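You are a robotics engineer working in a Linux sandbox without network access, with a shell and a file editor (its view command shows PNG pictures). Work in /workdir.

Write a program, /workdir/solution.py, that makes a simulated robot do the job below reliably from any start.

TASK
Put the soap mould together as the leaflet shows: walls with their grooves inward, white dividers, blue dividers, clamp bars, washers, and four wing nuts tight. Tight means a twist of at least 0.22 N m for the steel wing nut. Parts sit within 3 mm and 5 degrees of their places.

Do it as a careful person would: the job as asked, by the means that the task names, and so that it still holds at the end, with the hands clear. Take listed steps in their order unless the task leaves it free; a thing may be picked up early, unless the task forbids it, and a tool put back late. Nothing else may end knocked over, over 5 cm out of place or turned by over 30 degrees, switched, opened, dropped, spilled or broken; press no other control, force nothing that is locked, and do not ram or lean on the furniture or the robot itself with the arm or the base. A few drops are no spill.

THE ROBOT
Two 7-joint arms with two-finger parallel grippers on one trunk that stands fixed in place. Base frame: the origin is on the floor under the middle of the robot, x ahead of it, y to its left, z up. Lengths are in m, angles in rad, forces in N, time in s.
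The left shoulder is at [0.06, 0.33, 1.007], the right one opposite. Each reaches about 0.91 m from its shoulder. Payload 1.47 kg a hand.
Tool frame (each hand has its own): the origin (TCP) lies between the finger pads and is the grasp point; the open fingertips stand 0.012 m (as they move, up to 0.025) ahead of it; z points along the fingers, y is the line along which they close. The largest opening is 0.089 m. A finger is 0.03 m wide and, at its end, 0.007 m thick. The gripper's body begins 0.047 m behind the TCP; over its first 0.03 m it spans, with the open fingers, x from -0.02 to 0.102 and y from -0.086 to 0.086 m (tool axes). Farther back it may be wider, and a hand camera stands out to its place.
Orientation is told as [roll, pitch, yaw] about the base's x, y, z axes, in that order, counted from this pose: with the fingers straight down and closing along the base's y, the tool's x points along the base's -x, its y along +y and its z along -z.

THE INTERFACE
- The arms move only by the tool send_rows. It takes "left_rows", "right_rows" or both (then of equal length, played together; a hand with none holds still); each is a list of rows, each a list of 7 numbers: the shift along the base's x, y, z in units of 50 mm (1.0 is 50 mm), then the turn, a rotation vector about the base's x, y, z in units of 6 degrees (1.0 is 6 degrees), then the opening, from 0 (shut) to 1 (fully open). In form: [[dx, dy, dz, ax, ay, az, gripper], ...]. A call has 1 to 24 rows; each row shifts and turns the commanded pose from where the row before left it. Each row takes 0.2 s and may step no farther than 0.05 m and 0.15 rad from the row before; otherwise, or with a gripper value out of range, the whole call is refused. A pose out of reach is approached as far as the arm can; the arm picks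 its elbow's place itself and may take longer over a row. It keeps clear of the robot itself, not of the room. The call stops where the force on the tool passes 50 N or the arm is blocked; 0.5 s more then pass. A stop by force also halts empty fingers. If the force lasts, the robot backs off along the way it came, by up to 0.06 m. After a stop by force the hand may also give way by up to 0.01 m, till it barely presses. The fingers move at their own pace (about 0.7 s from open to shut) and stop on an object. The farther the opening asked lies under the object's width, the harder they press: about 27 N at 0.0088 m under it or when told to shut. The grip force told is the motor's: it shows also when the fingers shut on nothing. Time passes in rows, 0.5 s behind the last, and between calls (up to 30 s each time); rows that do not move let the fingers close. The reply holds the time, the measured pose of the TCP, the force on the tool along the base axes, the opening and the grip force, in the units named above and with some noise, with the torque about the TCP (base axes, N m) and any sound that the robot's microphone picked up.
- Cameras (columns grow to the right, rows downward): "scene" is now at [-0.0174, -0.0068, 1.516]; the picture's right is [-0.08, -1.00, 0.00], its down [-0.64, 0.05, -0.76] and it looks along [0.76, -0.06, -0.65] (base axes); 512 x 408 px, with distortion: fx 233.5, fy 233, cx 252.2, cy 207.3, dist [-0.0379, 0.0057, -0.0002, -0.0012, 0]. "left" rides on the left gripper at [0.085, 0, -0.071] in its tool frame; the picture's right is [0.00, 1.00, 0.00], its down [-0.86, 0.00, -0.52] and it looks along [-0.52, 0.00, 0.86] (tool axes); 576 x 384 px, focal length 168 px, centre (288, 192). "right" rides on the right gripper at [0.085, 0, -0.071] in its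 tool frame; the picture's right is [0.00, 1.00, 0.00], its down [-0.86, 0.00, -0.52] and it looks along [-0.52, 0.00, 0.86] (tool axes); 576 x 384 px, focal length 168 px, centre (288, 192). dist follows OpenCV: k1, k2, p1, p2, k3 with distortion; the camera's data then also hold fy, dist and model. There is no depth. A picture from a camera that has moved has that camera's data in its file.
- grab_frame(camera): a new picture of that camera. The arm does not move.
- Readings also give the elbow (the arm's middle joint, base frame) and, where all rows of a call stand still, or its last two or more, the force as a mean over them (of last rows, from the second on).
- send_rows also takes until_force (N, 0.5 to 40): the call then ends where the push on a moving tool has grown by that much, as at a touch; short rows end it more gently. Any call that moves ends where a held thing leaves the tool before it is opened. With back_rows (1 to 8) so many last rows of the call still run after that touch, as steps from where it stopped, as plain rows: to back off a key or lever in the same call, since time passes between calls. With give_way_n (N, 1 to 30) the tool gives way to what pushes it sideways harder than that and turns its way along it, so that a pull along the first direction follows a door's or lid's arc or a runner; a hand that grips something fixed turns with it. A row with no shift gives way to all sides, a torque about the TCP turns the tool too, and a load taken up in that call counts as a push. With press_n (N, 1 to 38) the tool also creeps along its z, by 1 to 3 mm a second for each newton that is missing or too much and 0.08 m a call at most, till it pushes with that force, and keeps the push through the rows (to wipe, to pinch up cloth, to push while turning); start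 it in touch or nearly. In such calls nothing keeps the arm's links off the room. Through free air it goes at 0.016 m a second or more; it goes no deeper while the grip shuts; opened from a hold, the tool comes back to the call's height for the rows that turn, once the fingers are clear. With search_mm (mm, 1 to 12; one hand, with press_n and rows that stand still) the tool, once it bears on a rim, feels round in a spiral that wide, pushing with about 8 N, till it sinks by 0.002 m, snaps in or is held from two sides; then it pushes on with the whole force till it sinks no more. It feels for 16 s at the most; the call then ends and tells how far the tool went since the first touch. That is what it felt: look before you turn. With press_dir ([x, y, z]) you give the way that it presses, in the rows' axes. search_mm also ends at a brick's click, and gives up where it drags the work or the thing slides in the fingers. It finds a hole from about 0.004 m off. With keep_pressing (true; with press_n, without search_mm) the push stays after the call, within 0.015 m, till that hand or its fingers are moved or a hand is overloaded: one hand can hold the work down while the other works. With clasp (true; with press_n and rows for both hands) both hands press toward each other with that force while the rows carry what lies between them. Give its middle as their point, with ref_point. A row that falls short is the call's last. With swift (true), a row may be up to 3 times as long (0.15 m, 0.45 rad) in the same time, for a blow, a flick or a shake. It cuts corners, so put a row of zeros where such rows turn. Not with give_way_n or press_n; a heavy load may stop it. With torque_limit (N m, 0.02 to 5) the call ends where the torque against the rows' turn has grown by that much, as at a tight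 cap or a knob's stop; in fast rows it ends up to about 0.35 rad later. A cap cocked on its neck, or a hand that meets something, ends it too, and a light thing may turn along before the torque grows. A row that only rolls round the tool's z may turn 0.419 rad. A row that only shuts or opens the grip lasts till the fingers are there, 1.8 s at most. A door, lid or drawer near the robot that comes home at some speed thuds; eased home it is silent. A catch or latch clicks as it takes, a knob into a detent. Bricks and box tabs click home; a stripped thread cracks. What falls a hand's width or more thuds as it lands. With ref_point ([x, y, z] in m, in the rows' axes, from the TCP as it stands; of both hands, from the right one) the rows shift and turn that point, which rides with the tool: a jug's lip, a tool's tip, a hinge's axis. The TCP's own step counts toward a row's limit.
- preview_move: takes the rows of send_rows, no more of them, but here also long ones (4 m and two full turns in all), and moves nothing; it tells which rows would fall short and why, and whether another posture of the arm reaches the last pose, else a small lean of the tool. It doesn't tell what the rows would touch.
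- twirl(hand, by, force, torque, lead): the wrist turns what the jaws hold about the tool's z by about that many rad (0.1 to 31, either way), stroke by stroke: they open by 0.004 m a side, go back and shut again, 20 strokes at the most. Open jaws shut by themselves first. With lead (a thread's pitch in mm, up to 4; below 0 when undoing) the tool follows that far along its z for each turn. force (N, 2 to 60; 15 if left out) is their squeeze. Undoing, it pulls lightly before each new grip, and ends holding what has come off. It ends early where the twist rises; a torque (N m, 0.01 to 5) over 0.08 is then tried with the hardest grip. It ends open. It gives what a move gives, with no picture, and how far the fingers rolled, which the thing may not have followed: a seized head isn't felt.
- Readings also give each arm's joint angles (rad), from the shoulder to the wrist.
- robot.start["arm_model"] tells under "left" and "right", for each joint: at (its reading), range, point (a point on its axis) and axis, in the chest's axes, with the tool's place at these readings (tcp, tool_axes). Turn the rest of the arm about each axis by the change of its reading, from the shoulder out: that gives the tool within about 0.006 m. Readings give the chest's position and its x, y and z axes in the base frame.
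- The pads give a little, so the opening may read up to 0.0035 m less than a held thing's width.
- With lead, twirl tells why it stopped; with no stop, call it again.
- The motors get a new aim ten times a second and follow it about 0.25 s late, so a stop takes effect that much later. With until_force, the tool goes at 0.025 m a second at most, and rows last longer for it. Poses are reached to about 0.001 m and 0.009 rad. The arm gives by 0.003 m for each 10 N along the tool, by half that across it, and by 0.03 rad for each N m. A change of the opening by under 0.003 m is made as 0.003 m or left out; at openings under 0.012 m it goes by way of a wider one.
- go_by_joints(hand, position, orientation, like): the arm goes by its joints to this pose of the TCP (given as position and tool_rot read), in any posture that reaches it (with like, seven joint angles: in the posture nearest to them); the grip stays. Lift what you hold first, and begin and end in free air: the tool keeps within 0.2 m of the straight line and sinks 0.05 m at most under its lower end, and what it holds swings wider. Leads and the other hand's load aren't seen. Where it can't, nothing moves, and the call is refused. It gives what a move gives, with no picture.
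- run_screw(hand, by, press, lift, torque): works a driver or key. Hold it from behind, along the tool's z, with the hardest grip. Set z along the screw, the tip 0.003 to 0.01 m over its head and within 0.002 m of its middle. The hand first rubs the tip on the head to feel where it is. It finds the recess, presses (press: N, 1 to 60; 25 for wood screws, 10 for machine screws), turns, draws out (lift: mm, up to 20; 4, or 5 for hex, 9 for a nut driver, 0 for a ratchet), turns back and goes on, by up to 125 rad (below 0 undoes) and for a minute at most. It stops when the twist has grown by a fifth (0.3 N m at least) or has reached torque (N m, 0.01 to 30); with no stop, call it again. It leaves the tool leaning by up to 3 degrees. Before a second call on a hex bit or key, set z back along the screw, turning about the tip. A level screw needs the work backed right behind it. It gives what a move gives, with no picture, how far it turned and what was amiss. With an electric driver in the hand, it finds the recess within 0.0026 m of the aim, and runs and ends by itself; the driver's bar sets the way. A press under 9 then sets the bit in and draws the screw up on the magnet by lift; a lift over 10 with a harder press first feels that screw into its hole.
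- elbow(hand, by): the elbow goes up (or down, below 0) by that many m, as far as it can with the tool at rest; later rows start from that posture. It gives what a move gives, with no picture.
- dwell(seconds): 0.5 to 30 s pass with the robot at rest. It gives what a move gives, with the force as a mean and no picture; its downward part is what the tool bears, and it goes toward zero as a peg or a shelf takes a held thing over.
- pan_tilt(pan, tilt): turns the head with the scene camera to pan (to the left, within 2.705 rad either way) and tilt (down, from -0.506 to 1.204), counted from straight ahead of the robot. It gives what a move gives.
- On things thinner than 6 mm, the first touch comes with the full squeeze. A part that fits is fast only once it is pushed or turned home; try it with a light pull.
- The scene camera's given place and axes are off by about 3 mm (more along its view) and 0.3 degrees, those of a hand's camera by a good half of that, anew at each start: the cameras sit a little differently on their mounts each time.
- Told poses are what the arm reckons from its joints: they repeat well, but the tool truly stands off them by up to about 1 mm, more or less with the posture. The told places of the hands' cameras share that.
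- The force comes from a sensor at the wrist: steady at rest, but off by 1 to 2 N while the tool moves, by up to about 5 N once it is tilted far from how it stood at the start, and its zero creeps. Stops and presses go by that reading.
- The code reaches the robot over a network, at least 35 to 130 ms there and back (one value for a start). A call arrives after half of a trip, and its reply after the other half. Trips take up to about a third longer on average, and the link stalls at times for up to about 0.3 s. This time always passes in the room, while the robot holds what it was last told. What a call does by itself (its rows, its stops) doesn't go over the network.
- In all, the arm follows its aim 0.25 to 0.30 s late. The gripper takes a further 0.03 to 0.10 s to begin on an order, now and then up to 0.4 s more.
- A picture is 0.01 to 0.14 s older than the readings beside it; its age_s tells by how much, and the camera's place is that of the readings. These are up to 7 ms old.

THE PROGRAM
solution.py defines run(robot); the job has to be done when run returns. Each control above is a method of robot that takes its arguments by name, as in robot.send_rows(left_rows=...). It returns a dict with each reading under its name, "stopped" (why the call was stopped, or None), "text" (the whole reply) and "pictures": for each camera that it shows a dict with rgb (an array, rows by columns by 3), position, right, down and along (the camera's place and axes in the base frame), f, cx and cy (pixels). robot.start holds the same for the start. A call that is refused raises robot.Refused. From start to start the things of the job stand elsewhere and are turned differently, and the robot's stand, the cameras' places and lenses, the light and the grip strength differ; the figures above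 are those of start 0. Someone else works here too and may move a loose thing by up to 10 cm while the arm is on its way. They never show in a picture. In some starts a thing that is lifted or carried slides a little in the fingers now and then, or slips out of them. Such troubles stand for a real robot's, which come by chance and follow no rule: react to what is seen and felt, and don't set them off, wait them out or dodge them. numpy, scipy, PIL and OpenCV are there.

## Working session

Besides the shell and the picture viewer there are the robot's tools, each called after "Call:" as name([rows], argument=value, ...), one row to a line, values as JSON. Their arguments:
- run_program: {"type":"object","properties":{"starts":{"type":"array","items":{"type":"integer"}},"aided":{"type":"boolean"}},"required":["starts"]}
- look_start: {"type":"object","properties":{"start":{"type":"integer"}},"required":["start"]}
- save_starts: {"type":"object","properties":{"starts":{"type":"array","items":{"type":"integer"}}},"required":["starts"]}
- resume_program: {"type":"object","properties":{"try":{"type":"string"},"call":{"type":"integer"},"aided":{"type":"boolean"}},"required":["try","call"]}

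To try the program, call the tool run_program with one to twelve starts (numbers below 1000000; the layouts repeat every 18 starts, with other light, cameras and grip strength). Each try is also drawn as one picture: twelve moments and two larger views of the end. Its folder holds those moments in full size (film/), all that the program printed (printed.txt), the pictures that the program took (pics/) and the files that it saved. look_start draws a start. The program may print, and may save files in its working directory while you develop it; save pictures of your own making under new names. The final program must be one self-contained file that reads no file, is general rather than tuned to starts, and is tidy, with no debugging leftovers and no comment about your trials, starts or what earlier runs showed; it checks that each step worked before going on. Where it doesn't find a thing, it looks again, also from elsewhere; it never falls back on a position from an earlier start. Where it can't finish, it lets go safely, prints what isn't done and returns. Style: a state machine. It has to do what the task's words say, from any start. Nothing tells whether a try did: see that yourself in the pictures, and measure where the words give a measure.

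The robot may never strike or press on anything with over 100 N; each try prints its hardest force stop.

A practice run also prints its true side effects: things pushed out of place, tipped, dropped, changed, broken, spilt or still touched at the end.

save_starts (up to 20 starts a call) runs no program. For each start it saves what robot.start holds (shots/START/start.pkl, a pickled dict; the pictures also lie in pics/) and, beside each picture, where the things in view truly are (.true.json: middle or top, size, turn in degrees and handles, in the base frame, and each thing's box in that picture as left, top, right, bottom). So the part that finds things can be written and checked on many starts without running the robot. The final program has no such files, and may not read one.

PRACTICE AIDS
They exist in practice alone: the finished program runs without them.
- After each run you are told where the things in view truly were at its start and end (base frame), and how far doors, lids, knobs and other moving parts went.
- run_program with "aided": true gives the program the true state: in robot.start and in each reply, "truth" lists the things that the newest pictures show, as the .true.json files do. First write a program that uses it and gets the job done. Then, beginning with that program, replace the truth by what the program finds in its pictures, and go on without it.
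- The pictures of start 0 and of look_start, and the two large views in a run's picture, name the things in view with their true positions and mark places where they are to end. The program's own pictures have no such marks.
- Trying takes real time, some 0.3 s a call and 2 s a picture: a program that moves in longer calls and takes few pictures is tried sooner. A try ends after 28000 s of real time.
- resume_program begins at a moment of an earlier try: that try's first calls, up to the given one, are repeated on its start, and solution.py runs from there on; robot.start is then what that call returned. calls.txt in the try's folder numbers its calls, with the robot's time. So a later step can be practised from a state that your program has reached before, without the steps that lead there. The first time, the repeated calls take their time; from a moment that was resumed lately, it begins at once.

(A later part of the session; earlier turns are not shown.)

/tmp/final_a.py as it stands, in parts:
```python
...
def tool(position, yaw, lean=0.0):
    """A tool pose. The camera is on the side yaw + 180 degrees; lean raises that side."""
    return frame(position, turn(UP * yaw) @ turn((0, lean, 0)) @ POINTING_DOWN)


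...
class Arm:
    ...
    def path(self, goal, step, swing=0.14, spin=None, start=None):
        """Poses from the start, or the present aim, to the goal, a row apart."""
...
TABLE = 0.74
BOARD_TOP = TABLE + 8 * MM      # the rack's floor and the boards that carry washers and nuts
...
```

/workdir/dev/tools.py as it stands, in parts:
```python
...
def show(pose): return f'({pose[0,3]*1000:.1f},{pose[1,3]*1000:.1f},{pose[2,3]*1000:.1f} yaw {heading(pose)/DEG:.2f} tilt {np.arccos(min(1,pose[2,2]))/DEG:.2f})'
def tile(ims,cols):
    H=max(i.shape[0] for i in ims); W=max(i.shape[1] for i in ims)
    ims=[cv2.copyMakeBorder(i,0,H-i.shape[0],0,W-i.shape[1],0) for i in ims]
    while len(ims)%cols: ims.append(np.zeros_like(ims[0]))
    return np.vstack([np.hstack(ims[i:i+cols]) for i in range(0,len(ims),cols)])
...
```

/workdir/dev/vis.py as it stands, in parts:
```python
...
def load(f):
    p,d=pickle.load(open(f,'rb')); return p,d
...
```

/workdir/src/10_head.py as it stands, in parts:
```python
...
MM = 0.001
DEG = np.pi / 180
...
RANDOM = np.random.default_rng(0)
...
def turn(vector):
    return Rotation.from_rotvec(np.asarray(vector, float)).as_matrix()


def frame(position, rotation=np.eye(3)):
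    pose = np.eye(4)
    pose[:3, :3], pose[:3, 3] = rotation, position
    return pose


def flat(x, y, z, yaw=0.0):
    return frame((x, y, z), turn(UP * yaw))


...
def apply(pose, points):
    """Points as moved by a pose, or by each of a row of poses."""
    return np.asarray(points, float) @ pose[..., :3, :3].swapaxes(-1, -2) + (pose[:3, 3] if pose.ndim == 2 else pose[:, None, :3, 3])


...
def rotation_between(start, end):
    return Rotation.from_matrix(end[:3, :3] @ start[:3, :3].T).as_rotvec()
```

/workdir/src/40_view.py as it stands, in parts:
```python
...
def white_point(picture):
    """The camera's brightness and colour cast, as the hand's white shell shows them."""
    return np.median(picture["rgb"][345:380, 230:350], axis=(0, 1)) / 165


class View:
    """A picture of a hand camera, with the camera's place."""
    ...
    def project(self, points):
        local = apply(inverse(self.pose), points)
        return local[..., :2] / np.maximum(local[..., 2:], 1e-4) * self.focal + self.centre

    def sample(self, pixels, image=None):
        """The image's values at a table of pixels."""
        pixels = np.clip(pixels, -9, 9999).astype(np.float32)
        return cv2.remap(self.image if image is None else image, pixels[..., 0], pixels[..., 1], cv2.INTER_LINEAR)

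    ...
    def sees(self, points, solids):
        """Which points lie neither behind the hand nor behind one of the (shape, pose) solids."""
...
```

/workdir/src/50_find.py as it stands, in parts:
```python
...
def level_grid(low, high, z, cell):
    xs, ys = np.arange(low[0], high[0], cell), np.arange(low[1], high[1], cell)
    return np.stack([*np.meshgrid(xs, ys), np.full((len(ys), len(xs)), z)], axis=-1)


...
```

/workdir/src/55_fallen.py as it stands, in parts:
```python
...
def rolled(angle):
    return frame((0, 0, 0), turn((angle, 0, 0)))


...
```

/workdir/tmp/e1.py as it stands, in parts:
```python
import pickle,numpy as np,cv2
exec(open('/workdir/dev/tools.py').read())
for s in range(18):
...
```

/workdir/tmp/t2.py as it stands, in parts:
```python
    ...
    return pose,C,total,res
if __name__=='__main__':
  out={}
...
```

View /workdir/runs/034_start84/film.png

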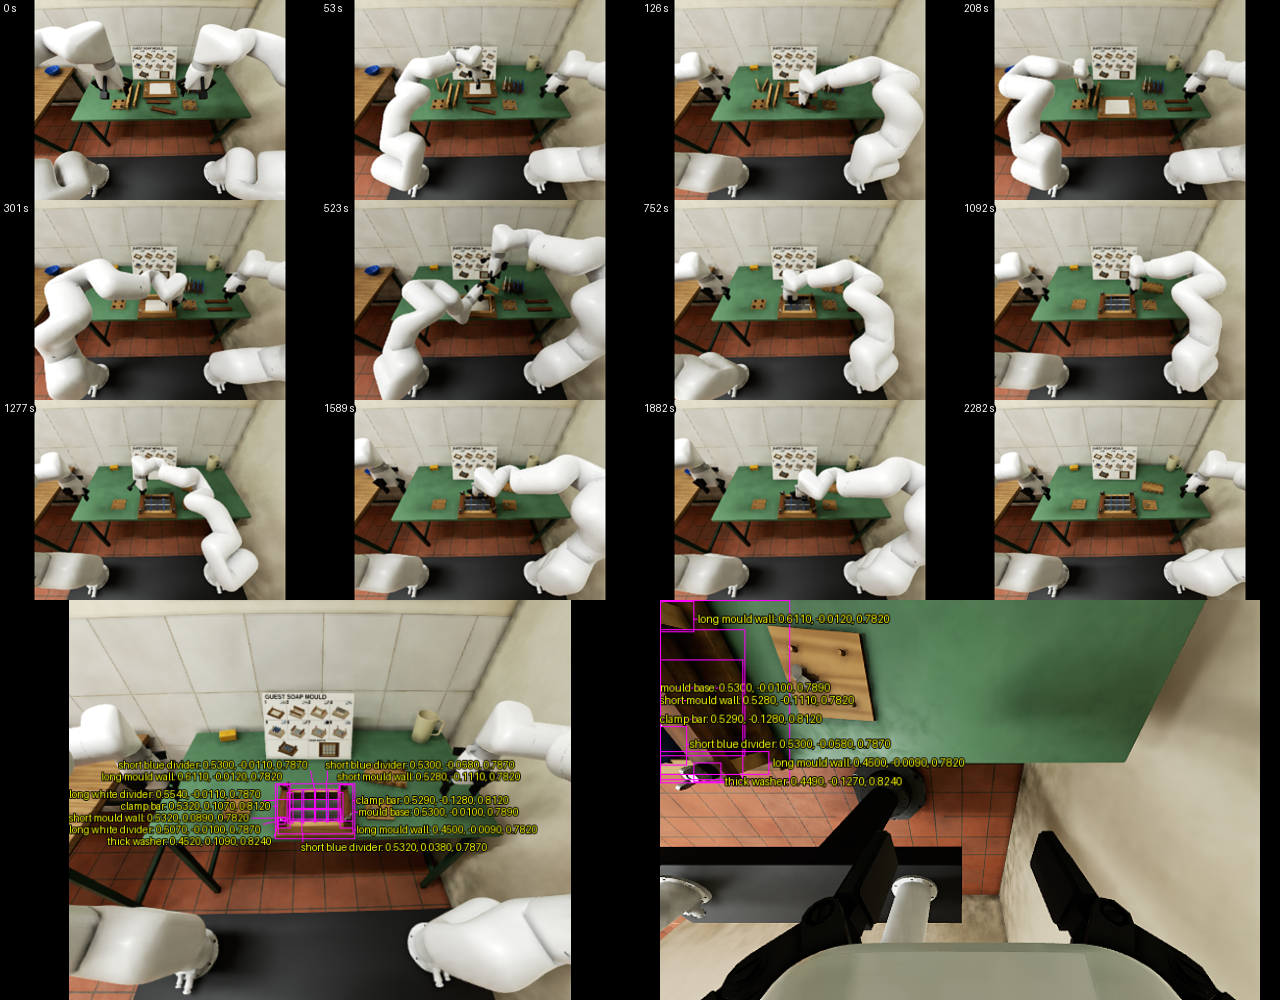

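```bash
cd /workdir && ls runs/034_start84/pics | grep png | sort -n | awk -F_ '$1>730 && $1<900' | tr '\n' ' '; sed -n '765,800p' runs/034_start84/calls.txt | tr '\n' ';'; python - <<'E'
import cv2,numpy as np,glob
fs=sorted([f for f in glob.glob('/workdir/runs/034_start84/pics/*_right.png') if 820<int(f.split('/')[-1].split('_')[0])<850],key=lambda f:int(f.split('/')[-1].split('_')[0]))[:6]
print(fs)
ims=[cv2.putText(cv2.imread(f),f.split('/')[-1],(5,20),0,0.6,(0,255,255),2) for f in fs]
while len(ims)<6: ims.append(ims[0]*0)
cv2.imwrite('/tmp/a.png',np.vstack([np.hstack(ims[i:i+2]) for i in (0,2,4)]))
E
```

```text
738_right.png 740_right.png 746_right.png 822_right.png 824_right.png 835_left.png 836_right.png 838_left.png 839_right.png 841_left.png 842_right.png 844_left.png 845_right.png 848_left.png 850_left.png 853_right.png 855_right.png 864_left.png 865_right.png 867_left.png 868_right.png 870_left.png 871_right.png 873_left.png 874_right.png 877_left.png 879_left.png 882_right.png 884_right.png 892_left.png 893_right.png 895_left.png 896_right.png 898_left.png 899_right.png 765 1477.0 s send_rows;766 1478.3 s send_rows;767 1483.8 s send_rows;768 1483.8 s grab_frame;769 1485.6 s send_rows;770 1485.7 s grab_frame;771 1487.5 s send_rows;772 1488.5 s send_rows;773 1490.7 s send_rows;774 1492.0 s send_rows;775 1493.6 s send_rows;776 1494.6 s send_rows;777 1496.2 s send_rows;778 1498.4 s send_rows;779 1499.8 s send_rows;780 1499.8 s grab_frame;781 1499.9 s grab_frame;782 1502.1 s send_rows;783 1502.2 s grab_frame;784 1502.2 s grab_frame;785 1504.0 s send_rows;786 1504.1 s grab_frame;787 1504.2 s grab_frame;788 1506.3 s send_rows;789 1506.4 s grab_frame;790 1506.4 s grab_frame;791 1508.4 s send_rows;792 1510.6 s send_rows;793 1510.7 s grab_frame;794 1512.5 s send_rows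;795 1512.6 s grab_frame;796 1515.6 s send_rows;797 1519.5 s send_rows;798 1519.6 s grab_frame;799 1522.2 s send_rows;800 1522.2 s grab_frame;['/workdir/runs/034_start84/pics/822_right.png', '/workdir/runs/034_start84/pics/824_right.png', '/workdir/runs/034_start84/pics/836_right.png', '/workdir/runs/034_start84/pics/839_right.png', '/workdir/runs/034_start84/pics/842_right.png', '/workdir/runs/034_start84/pics/845_right.png']
```

View /tmp/a.png

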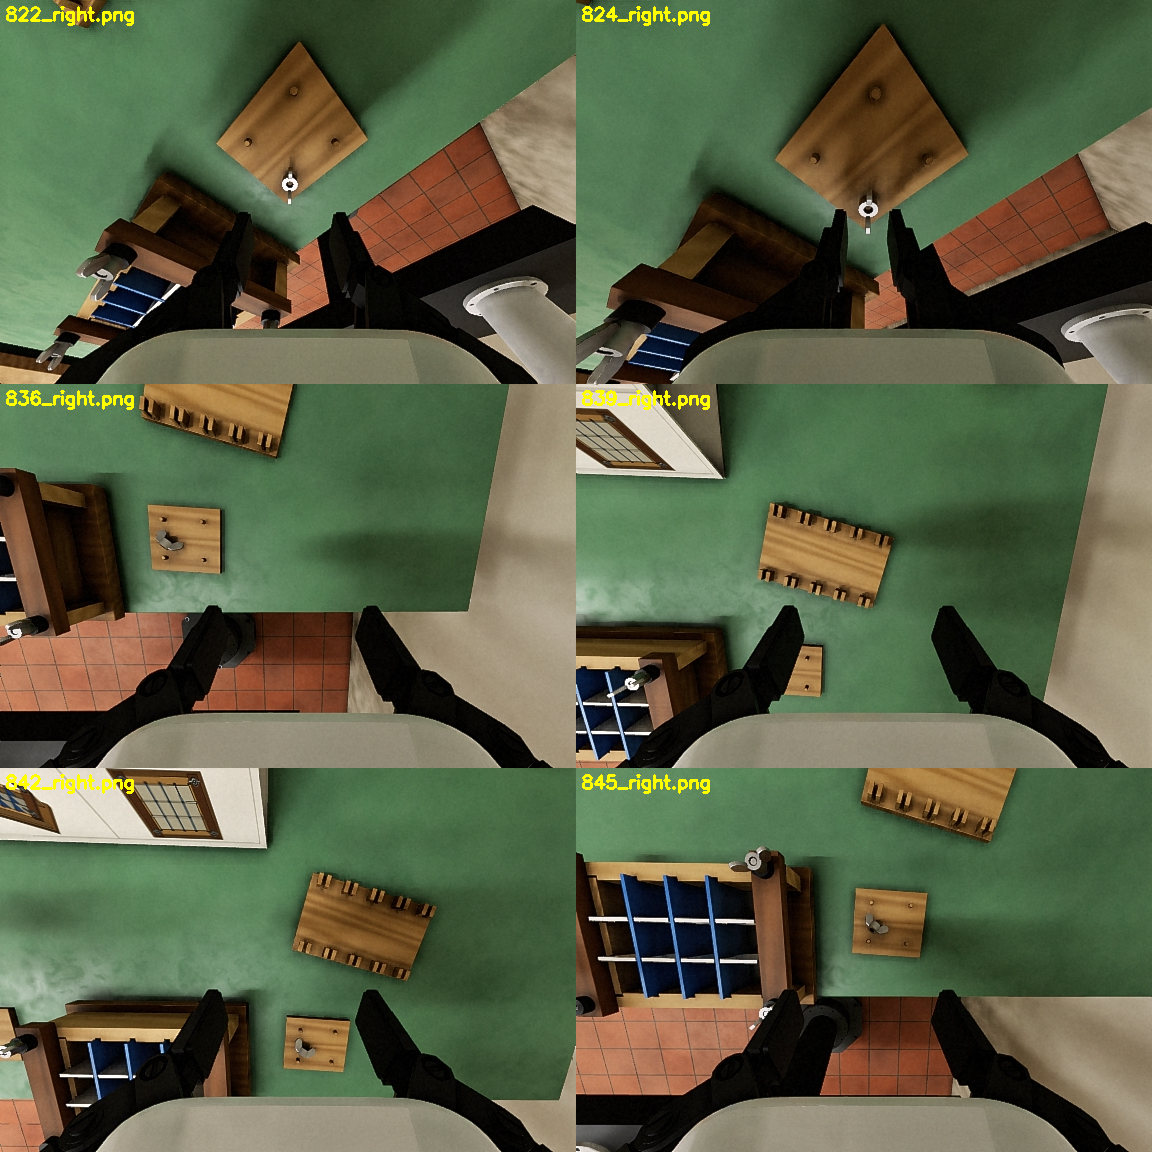

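```bash
cd /workdir && sed -n 8,200p dev/tools.py; cat runs/034_start84/pics/836_right.json
```

```text
    for f in glob.glob(f'/workdir/shots/{start%18}/pics/*.true.json'):
        for t in json.load(open(f))['things']: T[(t['name'],tuple(t['centre']))]=t
    return [(globals()[SH[t['name']]],flat(*t['centre'][:2],t['foot_top_z'][0],t['yaw']*DEG)) for t in T.values() if SH.get(t['name']) in globals()]
def overlay(view,items,scale=3,solids=(),crop=None,gamma=0.75):
    im=np.uint8(255*(np.clip(view.image,0,255)[...,::-1]/255)**gamma)
    im=cv2.resize(im,None,fx=scale,fy=scale,interpolation=cv2.INTER_CUBIC)
    for shape,pose in items:
        P=apply(pose,shape.points); seen=view.sees(P,[s for s in solids if s[1] is not pose])
        for uv in view.project(P[seen]) if seen.any() else []:
            cv2.circle(im,tuple(np.int32(np.round(((uv+0.5)*scale-0.5)*8))),8,(255,0,255),-1,cv2.LINE_AA,3)
    if crop: im=im[crop[1]*scale:crop[3]*scale,crop[0]*scale:crop[2]*scale]
    return im
def show(pose): return f'({pose[0,3]*1000:.1f},{pose[1,3]*1000:.1f},{pose[2,3]*1000:.1f} yaw {heading(pose)/DEG:.2f} tilt {np.arccos(min(1,pose[2,2]))/DEG:.2f})'
def tile(ims,cols):
    H=max(i.shape[0] for i in ims); W=max(i.shape[1] for i in ims)
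    ims=[cv2.copyMakeBorder(i,0,H-i.shape[0],0,W-i.shape[1],0) for i in ims]
    while len(ims)%cols: ims.append(np.zeros_like(ims[0]))
    return np.vstack([np.hstack(ims[i:i+cols]) for i in range(0,len(ims),cols)])
CALL0=0
def note(*a): print(*a)
def trace(*a): pass
def brief(p):
    r = Rotation.from_matrix(p[:3, :3]).as_rotvec() / DEG
    return f"<{p[0,3]*1000:.1f},{p[1,3]*1000:.1f},{p[2,3]*1000:.1f} r {r[0]:.1f},{r[1]:.1f},{r[2]:.2f}>"
def about(f): return f" m={f.merit:.2f} n={f.count}"
def run_pics(run):
    import re
    return [(int(m[1]),m[2],float(m[3])) for m in re.finditer(r'pic (\d+) (\w+) ([-\d.e]+)',open(run+'/log.txt').read())]
def run_state(run,call=None):
    S=pickle.load(open(run+'/states.pkl','rb')); k=max(c for c in S if call is None or c<=call)
    return pickle.loads(S[k])
def run_file(run,call):
    files=sorted((f for f in glob.glob(f'{run}/pics/*.png') if not os.path.basename(f).startswith('000')),key=lambda f:int(os.path.basename(f).split('_')[0]))
    P=run_pics(run); files=files[-len(P):]
    return files[[n for n,_,_ in P].index(call)]
def run_view(run,call,calibrated=True):
    for n,side,w in run_pics(run):
        if n==call:
            f=run_file(run,call); assert side in f
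            p=json.load(open(f[:-3]+'json')); p['rgb']=cv2.imread(f)[...,::-1]
            C=run_state(run)['hands'][side=='right']['correction'] if calibrated else np.eye(4)
            first=next(n for n,s,_ in run_pics(run) if s==side)
            W=run_state(run)['hands'][side=='right'].get('white')
            if W is None: W=white_point({'rgb':cv2.imread(run_file(run,first))[...,::-1]})
            return View(p,w,side,C,W)
def job_at(run,call):
    S=run_state(run,call); J=object.__new__(Job); J.places=leaflet()
    SS={s.name:s for s in (BASE, LONG_WALL, SHORT_WALL, WHITE_DIVIDER, BLUE_DIVIDER, BAR, WASHER, NUT, BOARD, RACK_SLOT, RACK)}
    for p,v in zip(J.places,S['places']): vars(p).update(v)
    J.loose=[Part(SS[p['shape'][1]],p['pose']) for p in S['loose']]
    vars(J).update({k:v for k,v in S['rest'].items() if isinstance(v,(np.ndarray,int,float))})
    return J
def marks(view,fit,shape,scale=3,crop=None,gamma=0.75):
    im=overlay(view,[],scale,gamma=gamma)
    for r in fit.rims[:1]:
        o,s=r.edges(0.6)
        for uv,a,b,h in zip(r.pixels,o,s,r.hue):
            c=(0,255,0) if abs(a)<0.9 and b>0.25 and h>0.3 else (255,0,0) if h<=0.3 else (0,0,255)
            cv2.circle(im,tuple(np.int32(np.round(((uv+0.5)*scale-0.5)*8))),12,c,-1,cv2.LINE_AA,3)
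    if crop: im=im[crop[1]*scale:crop[3]*scale,crop[0]*scale:crop[2]*scale]
    return im
def run_truth(run): return pickle.load(open(run+'/truth.pkl','rb'))
def hand_pose(readings,side):
    return frame(readings[side+'_position'],Rotation.from_euler('xyz',readings[side+'_tool_rot']).as_matrix()@POINTING_DOWN)
def fallen_note(*a): pass
{"position": [0.5414, -0.4407, 1.0194], "right": [-0.0048, -1.0, 0.0005], "down": [-0.9864, 0.0049, 0.1642], "along": [-0.1642, 0.0003, -0.9864], "f": 167.9, "cx": 288.0, "cy": 192.0, "age_s": 0.129}
```

```bash
cd /workdir && cat > /tmp/n1.py <<'E'
exec(open('/workdir/dev/tools.py').read())
def pv(run,n):
    f=glob.glob(f'{run}/pics/{n:03d}_*.json')[0]; d=json.load(open(f)); d['rgb']=cv2.imread(f[:-5]+'.png')[...,::-1]
    return View(d,0.089,'right' if 'right' in f else 'left',np.eye(4),white_point(d))
run='runs/034_start84'
ns=[836,842,845,853,855,865,871,874,884,893,899,896]
V=[pv(run,n) for n in ns]
if __name__=='__main__':
    ims=[]
    for n,v in zip(ns,V):
        g=level_grid((0.49,-0.30),(0.61,-0.18),TABLE+0.016,0.0004)
        im=np.uint8(np.clip(v.sample(v.project(g)),0,255))[::-1,:,::-1].copy()[:300,:300]
        ims.append(cv2.putText(im.copy(),str(n),(5,20),0,0.6,(0,255,255),2))
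    cv2.imwrite('/tmp/a.png',np.vstack([np.hstack(ims[i:i+4]) for i in (0,4,8)]))
E
python /tmp/n1.py
```

```text
(no output)
```

View /tmp/a.png

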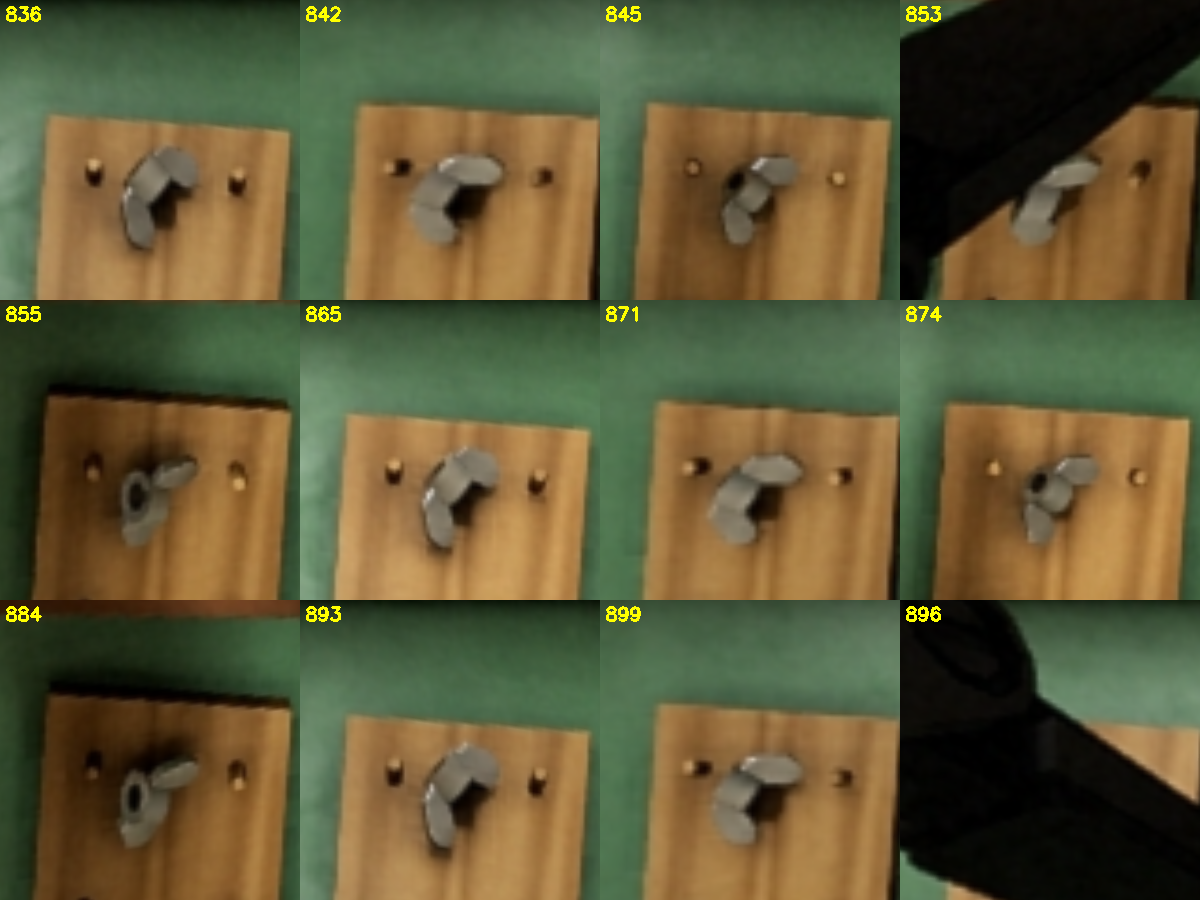

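```bash
cd /workdir && cat > /tmp/n2.py <<'E'
exec(open('/tmp/n1.py').read().split("if __name__")[0])
ns=sorted(int(os.path.basename(f).split('_')[0]) for f in glob.glob(run+'/pics/*_right.json')); ns=[n for n in ns if n>830][:48]
V=[pv(run,n) for n in ns]
c=np.array([0.550,-0.259,0.756])
ims=[];keep=[]
for n,v in zip(ns,V):
    if not v.sees(c+np.array([[0,0,0],[.025,0,0],[-.025,0,0],[0,.025,0],[0,-.025,0]]),[]).all(): continue
    keep.append(v)
print(len(keep))
g=np.stack(np.meshgrid(*[np.arange(-30,30,0.5)*MM]*2,np.arange(-9,16,0.5)*MM,indexing='ij'),-1)+c
P=g.reshape(120*120,-1,3)
vote=0
for v in keep:
    im=v.image/v.white; m=np.float32(np.clip((1.55-im[...,0]/(im[...,2]+1))/0.3,0,1)*(im[...,1]<1.2*im[...,0]))
    vote=vote+v.sample(v.project(P),m)
vote=(vote/len(keep)).reshape(g.shape[:3])
np.save('/tmp/vote.npy',vote)
ims=[cv2.putText(cv2.resize(np.uint8(255*vote[:,:,k].T[::-1]**3),None,fx=2,fy=2),f'{(g[0,0,k,2]-BOARD_TOP)*1000:.0f}',(5,20),0,0.6,255,2) for k in range(2,50,3)]
cv2.imwrite('/tmp/a.png',np.vstack([np.hstack(ims[i:i+4]) for i in (0,4,8,12)]))
E
python /tmp/n2.py
```

```text
32
```

View /tmp/a.png

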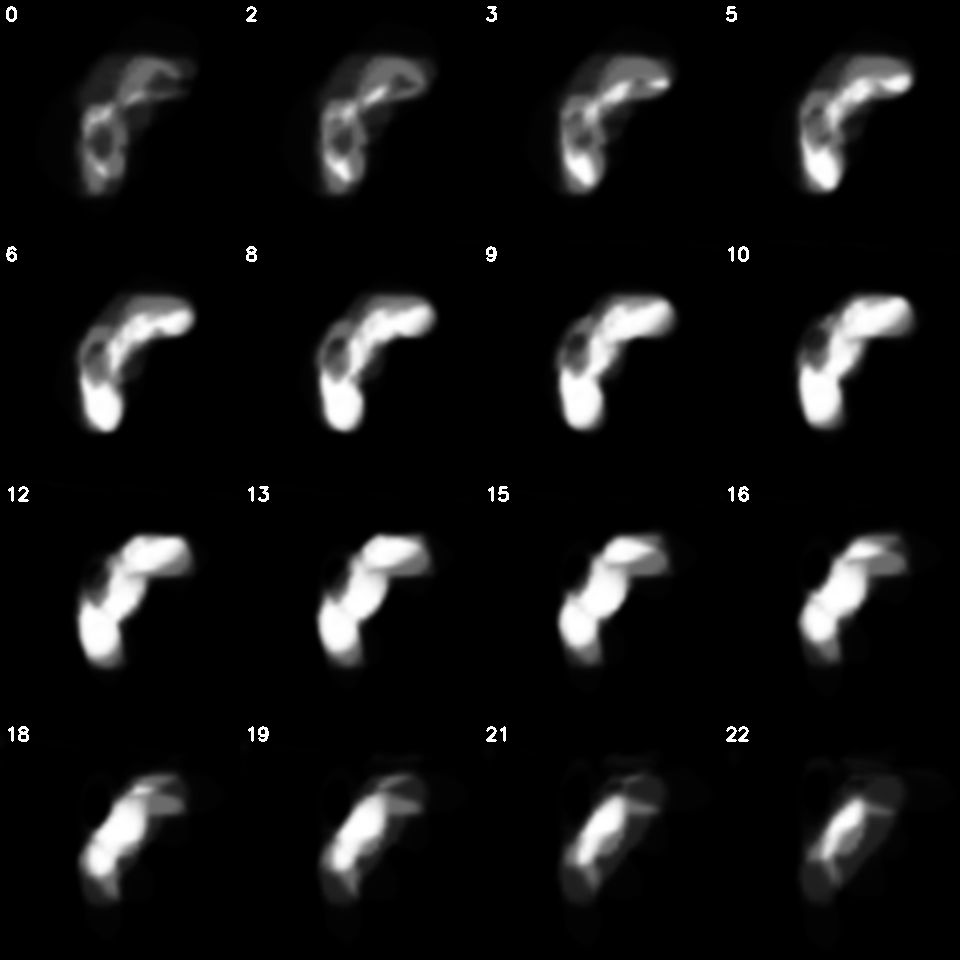

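```bash
cd /workdir && cat > /tmp/n3.py <<'E'
exec(open('/tmp/n2.py').read().split("g=np.stack")[0])
from scipy.optimize import minimize
K=6; crops=[]
for v in keep[:16]:
    im=v.image/v.white; m=np.float32(np.clip((1.6-im[...,0]/(im[...,2]+1))/0.4,0,1)*(im[...,1]<1.2*im[...,0]))
    e=(2*m-1)*np.clip(im.max(-1)/20-1,0,1)
    u=np.int32(v.project(c[None])[0])-25
    crops.append((v,u,cv2.resize(np.float32(e[u[1]:u[1]+50,u[0]:u[0]+50]),None,fx=K,fy=K)))
T=np.linspace(0,2*np.pi,24,endpoint=False)
def parts(q):
    cx,cz,a,b,ph,t=q
    e=np.c_[cx+a*np.cos(T)*np.cos(ph*DEG)-b*np.sin(T)*np.sin(ph*DEG),0*T,cz+a*np.cos(T)*np.sin(ph*DEG)+b*np.sin(T)*np.cos(ph*DEG)]
    w=np.vstack([e+(0,t/2,0),e-(0,t/2,0)])
    hub=np.array([(8*np.cos(x),8*np.sin(x),z) for x in T for z in (0,10.6)])
    return [hub*MM,w*MM,w*(-1,1,1)*MM]
def pose(p): return flat(*(c+p[:3]*MM),p[3]*DEG)@frame((0,0,0),turn((0,p[5]*DEG,0)))@rolled(-(90+p[4])*DEG)@flat(0,0,-0.008)
def sil(v,u,x):
    m=np.zeros((50*K,50*K),np.uint8)
    for P in parts(x[6:]):
        px=(v.project(apply(pose(x),P))-u+0.5)*K-0.5
        cv2.fillConvexPoly(m,cv2.convexHull(np.int32(px*16)),255,cv2.LINE_AA,4)
    return m
def cost(x): return -sum((sil(v,u,x)*e).sum()/255 for v,u,e in crops)/K/K/len(crops)
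x=np.array([-3,2,3,-130,28,0,12,13,10,6,45,3.]); sg=np.array([3,3,2,10,8,5,1.5,1.5,1.5,1,10,0.7]); C=np.diag(sg**2)
for it in range(40):
    X=RANDOM.multivariate_normal(x,C,80); s=np.array([cost(y) for y in X]); B=X[np.argsort(s)[:14]]
    C=0.6*C+0.4*(B-x).T@(B-x)/14; x=B.mean(0)
print(x,cost(x)); P=parts(x[6:]); print('ext',P[1].max(0)*1000,'tip z',P[1][P[1][:,0].argmax()]*1000,'lowest',[(apply(pose(x),p)[:,2].min()-BOARD_TOP)*1000 for p in P],show(pose(x)))
ims=[]
for v,u,e in crops[:12]:
    im=cv2.resize(np.uint8(np.clip(v.image[u[1]:u[1]+50,u[0]:u[0]+50,::-1],0,255)),None,fx=K,fy=K,interpolation=cv2.INTER_CUBIC)
    cv2.drawContours(im,cv2.findContours(np.uint8(sil(v,u,x)>128),0,1)[0],-1,(255,0,255),1); ims.append(im)
cv2.imwrite('/tmp/a.png',tile(ims,4))
E
python /tmp/n3.py
```

```text
32
[   0.8     1.57    2.83 -125.5    24.47    1.03   12.14    9.61   10.57    6.05   56.45   -0.  ] -166.3326
ext [19.84  0.   18.98] tip z [19.84 -0.   13.47] lowest [np.float64(2.470382467263166), np.float64(5.981394620727221), np.float64(6.571908207498978)] (544.8,-253.2,762.1 yaw -125.50 tilt 114.47)
```

View /tmp/a.png

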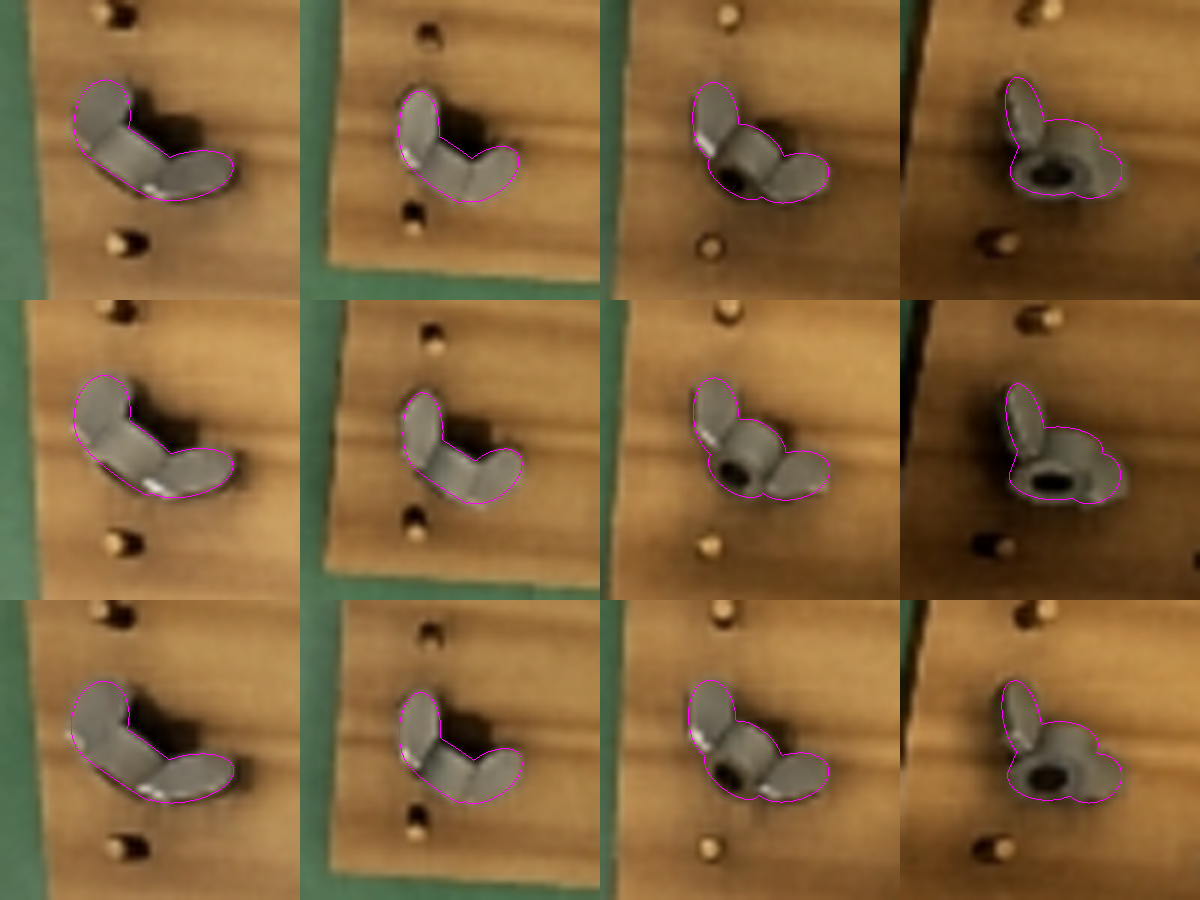

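```bash
cd /workdir && cat > /tmp/n4.py <<'E'
exec(open('/workdir/dev/tools.py').read())
from scipy.optimize import least_squares
S=pickle.load(open('shots/0/start.pkl','rb')); M=S['arm_model']['right']
J=M['joints'] if 'joints' in M else [M[k] for k in M if isinstance(M[k],dict)]
print([j['range'] for j in J])
def fk(q):
    T=np.eye(4)
    for j,a in zip(J,q):
        p=np.array(j['point']); T=T@frame(p)@frame((0,0,0),turn(np.array(j['axis'])*(a-j['at'])))@frame(-p)
    return flat(0,0,1.007)@T@frame(M['tcp'],np.array(M['tool_axes']).T)
print(fk([j['at'] for j in J]))
for r in (0.45,0.5,0.55,0.6,0.65):
  for lean in (70,):
    G=tool((0.06+r,-0.33,0.765),np.pi,lean*DEG); q=np.array([0,0.3,0,2,0,0.9,0.])
    for l in np.linspace(0,1,8):
        G=tool((0.06+r,-0.33,0.765),np.pi,l*lean*DEG)
        q=least_squares(lambda x:np.r_[(fk(x)-G)[:3,3],0.2*rotation_between(fk(x),G),0.01*x[[2,4]]],q).x
    print(r,lean,q)
E
python /tmp/n4.py
```

```text
[]
[[-1.    0.    0.    0.4 ]
 [ 0.    1.    0.   -0.23]
 [-0.    0.   -1.    1.09]
 [ 0.    0.    0.    1.  ]]
0.45 70 [0.  0.3 0.  2.  0.  0.9 0. ]
0.5 70 [0.  0.3 0.  2.  0.  0.9 0. ]
0.55 70 [0.  0.3 0.  2.  0.  0.9 0. ]
0.6 70 [0.  0.3 0.  2.  0.  0.9 0. ]
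0.65 70 [0.  0.3 0.  2.  0.  0.9 0. ]
```

```bash
cd /workdir && python - <<'E'
import pickle
print(pickle.load(open('shots/0/start.pkl','rb'))['arm_model']['right'])
E
```

```text
{'at': [1.35595, -0.6428, -0.74805, 2.05408, -0.41923, 1.58703, -2.43142], 'range': [[-3.05433, 3.05433], [-2.02458, 2.05949], [-3.05433, 3.05433], [-0.05236, 3.15905], [-3.05433, 3.05433], [-1.65806, 3.10669], [-3.05433, 3.05433]], 'point': [[0.06, -0.33, 0.0], [0.06, -0.33, 0.0], [0.0226, -0.5016, 0.2345], [0.064, -0.4791, 0.2576], [0.3435, -0.2808, 0.3342], [0.3435, -0.2808, 0.3342], [0.4012, -0.2311, 0.2373]], 'axis': [[0.0, 0.0, 1.0], [-0.977, 0.2132, 0.0], [-0.1278, -0.5856, 0.8005], [-0.6001, 0.6882, 0.4077], [0.7586, 0.6514, 0.0171], [-0.6515, 0.7587, 0.0008], [0.0001, 0.0012, -1.0]], 'slides': [False, False, False, False, False, False, False], 'tcp': [0.4012, -0.231, 0.0875], 'tool_axes': [[-1.0, 0.0007, -0.0001], [0.0007, 1.0, 0.0012], [0.0001, 0.0012, -1.0]]}
```

```bash
cd /workdir && sed -i "s/^J=M.*/J=[dict(at=a,range=r,point=p,axis=x) for a,r,p,x in zip(M['at'],M['range'],M['point'],M['axis'])]/" /tmp/n4.py && python /tmp/n4.py
```

```text
[[-3.05433, 3.05433], [-2.02458, 2.05949], [-3.05433, 3.05433], [-0.05236, 3.15905], [-3.05433, 3.05433], [-1.65806, 3.10669], [-3.05433, 3.05433]]
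[[-1.    0.    0.    0.4 ]
 [ 0.    1.    0.   -0.23]
 [-0.    0.   -1.    1.09]
 [ 0.    0.    0.    1.  ]]
0.45 70 [-0.    1.01 -0.    2.6  -0.   -1.68 -0.  ]
0.5 70 [-0.    0.98 -0.    2.47 -0.   -1.53 -0.  ]
0.55 70 [-0.    0.97 -0.    2.33 -0.   -1.39 -0.  ]
0.6 70 [-0.    1.   -0.    2.17 -0.   -1.25 -0.  ]
0.65 70 [-0.    1.04 -0.    2.   -0.   -1.12 -0.  ]
```

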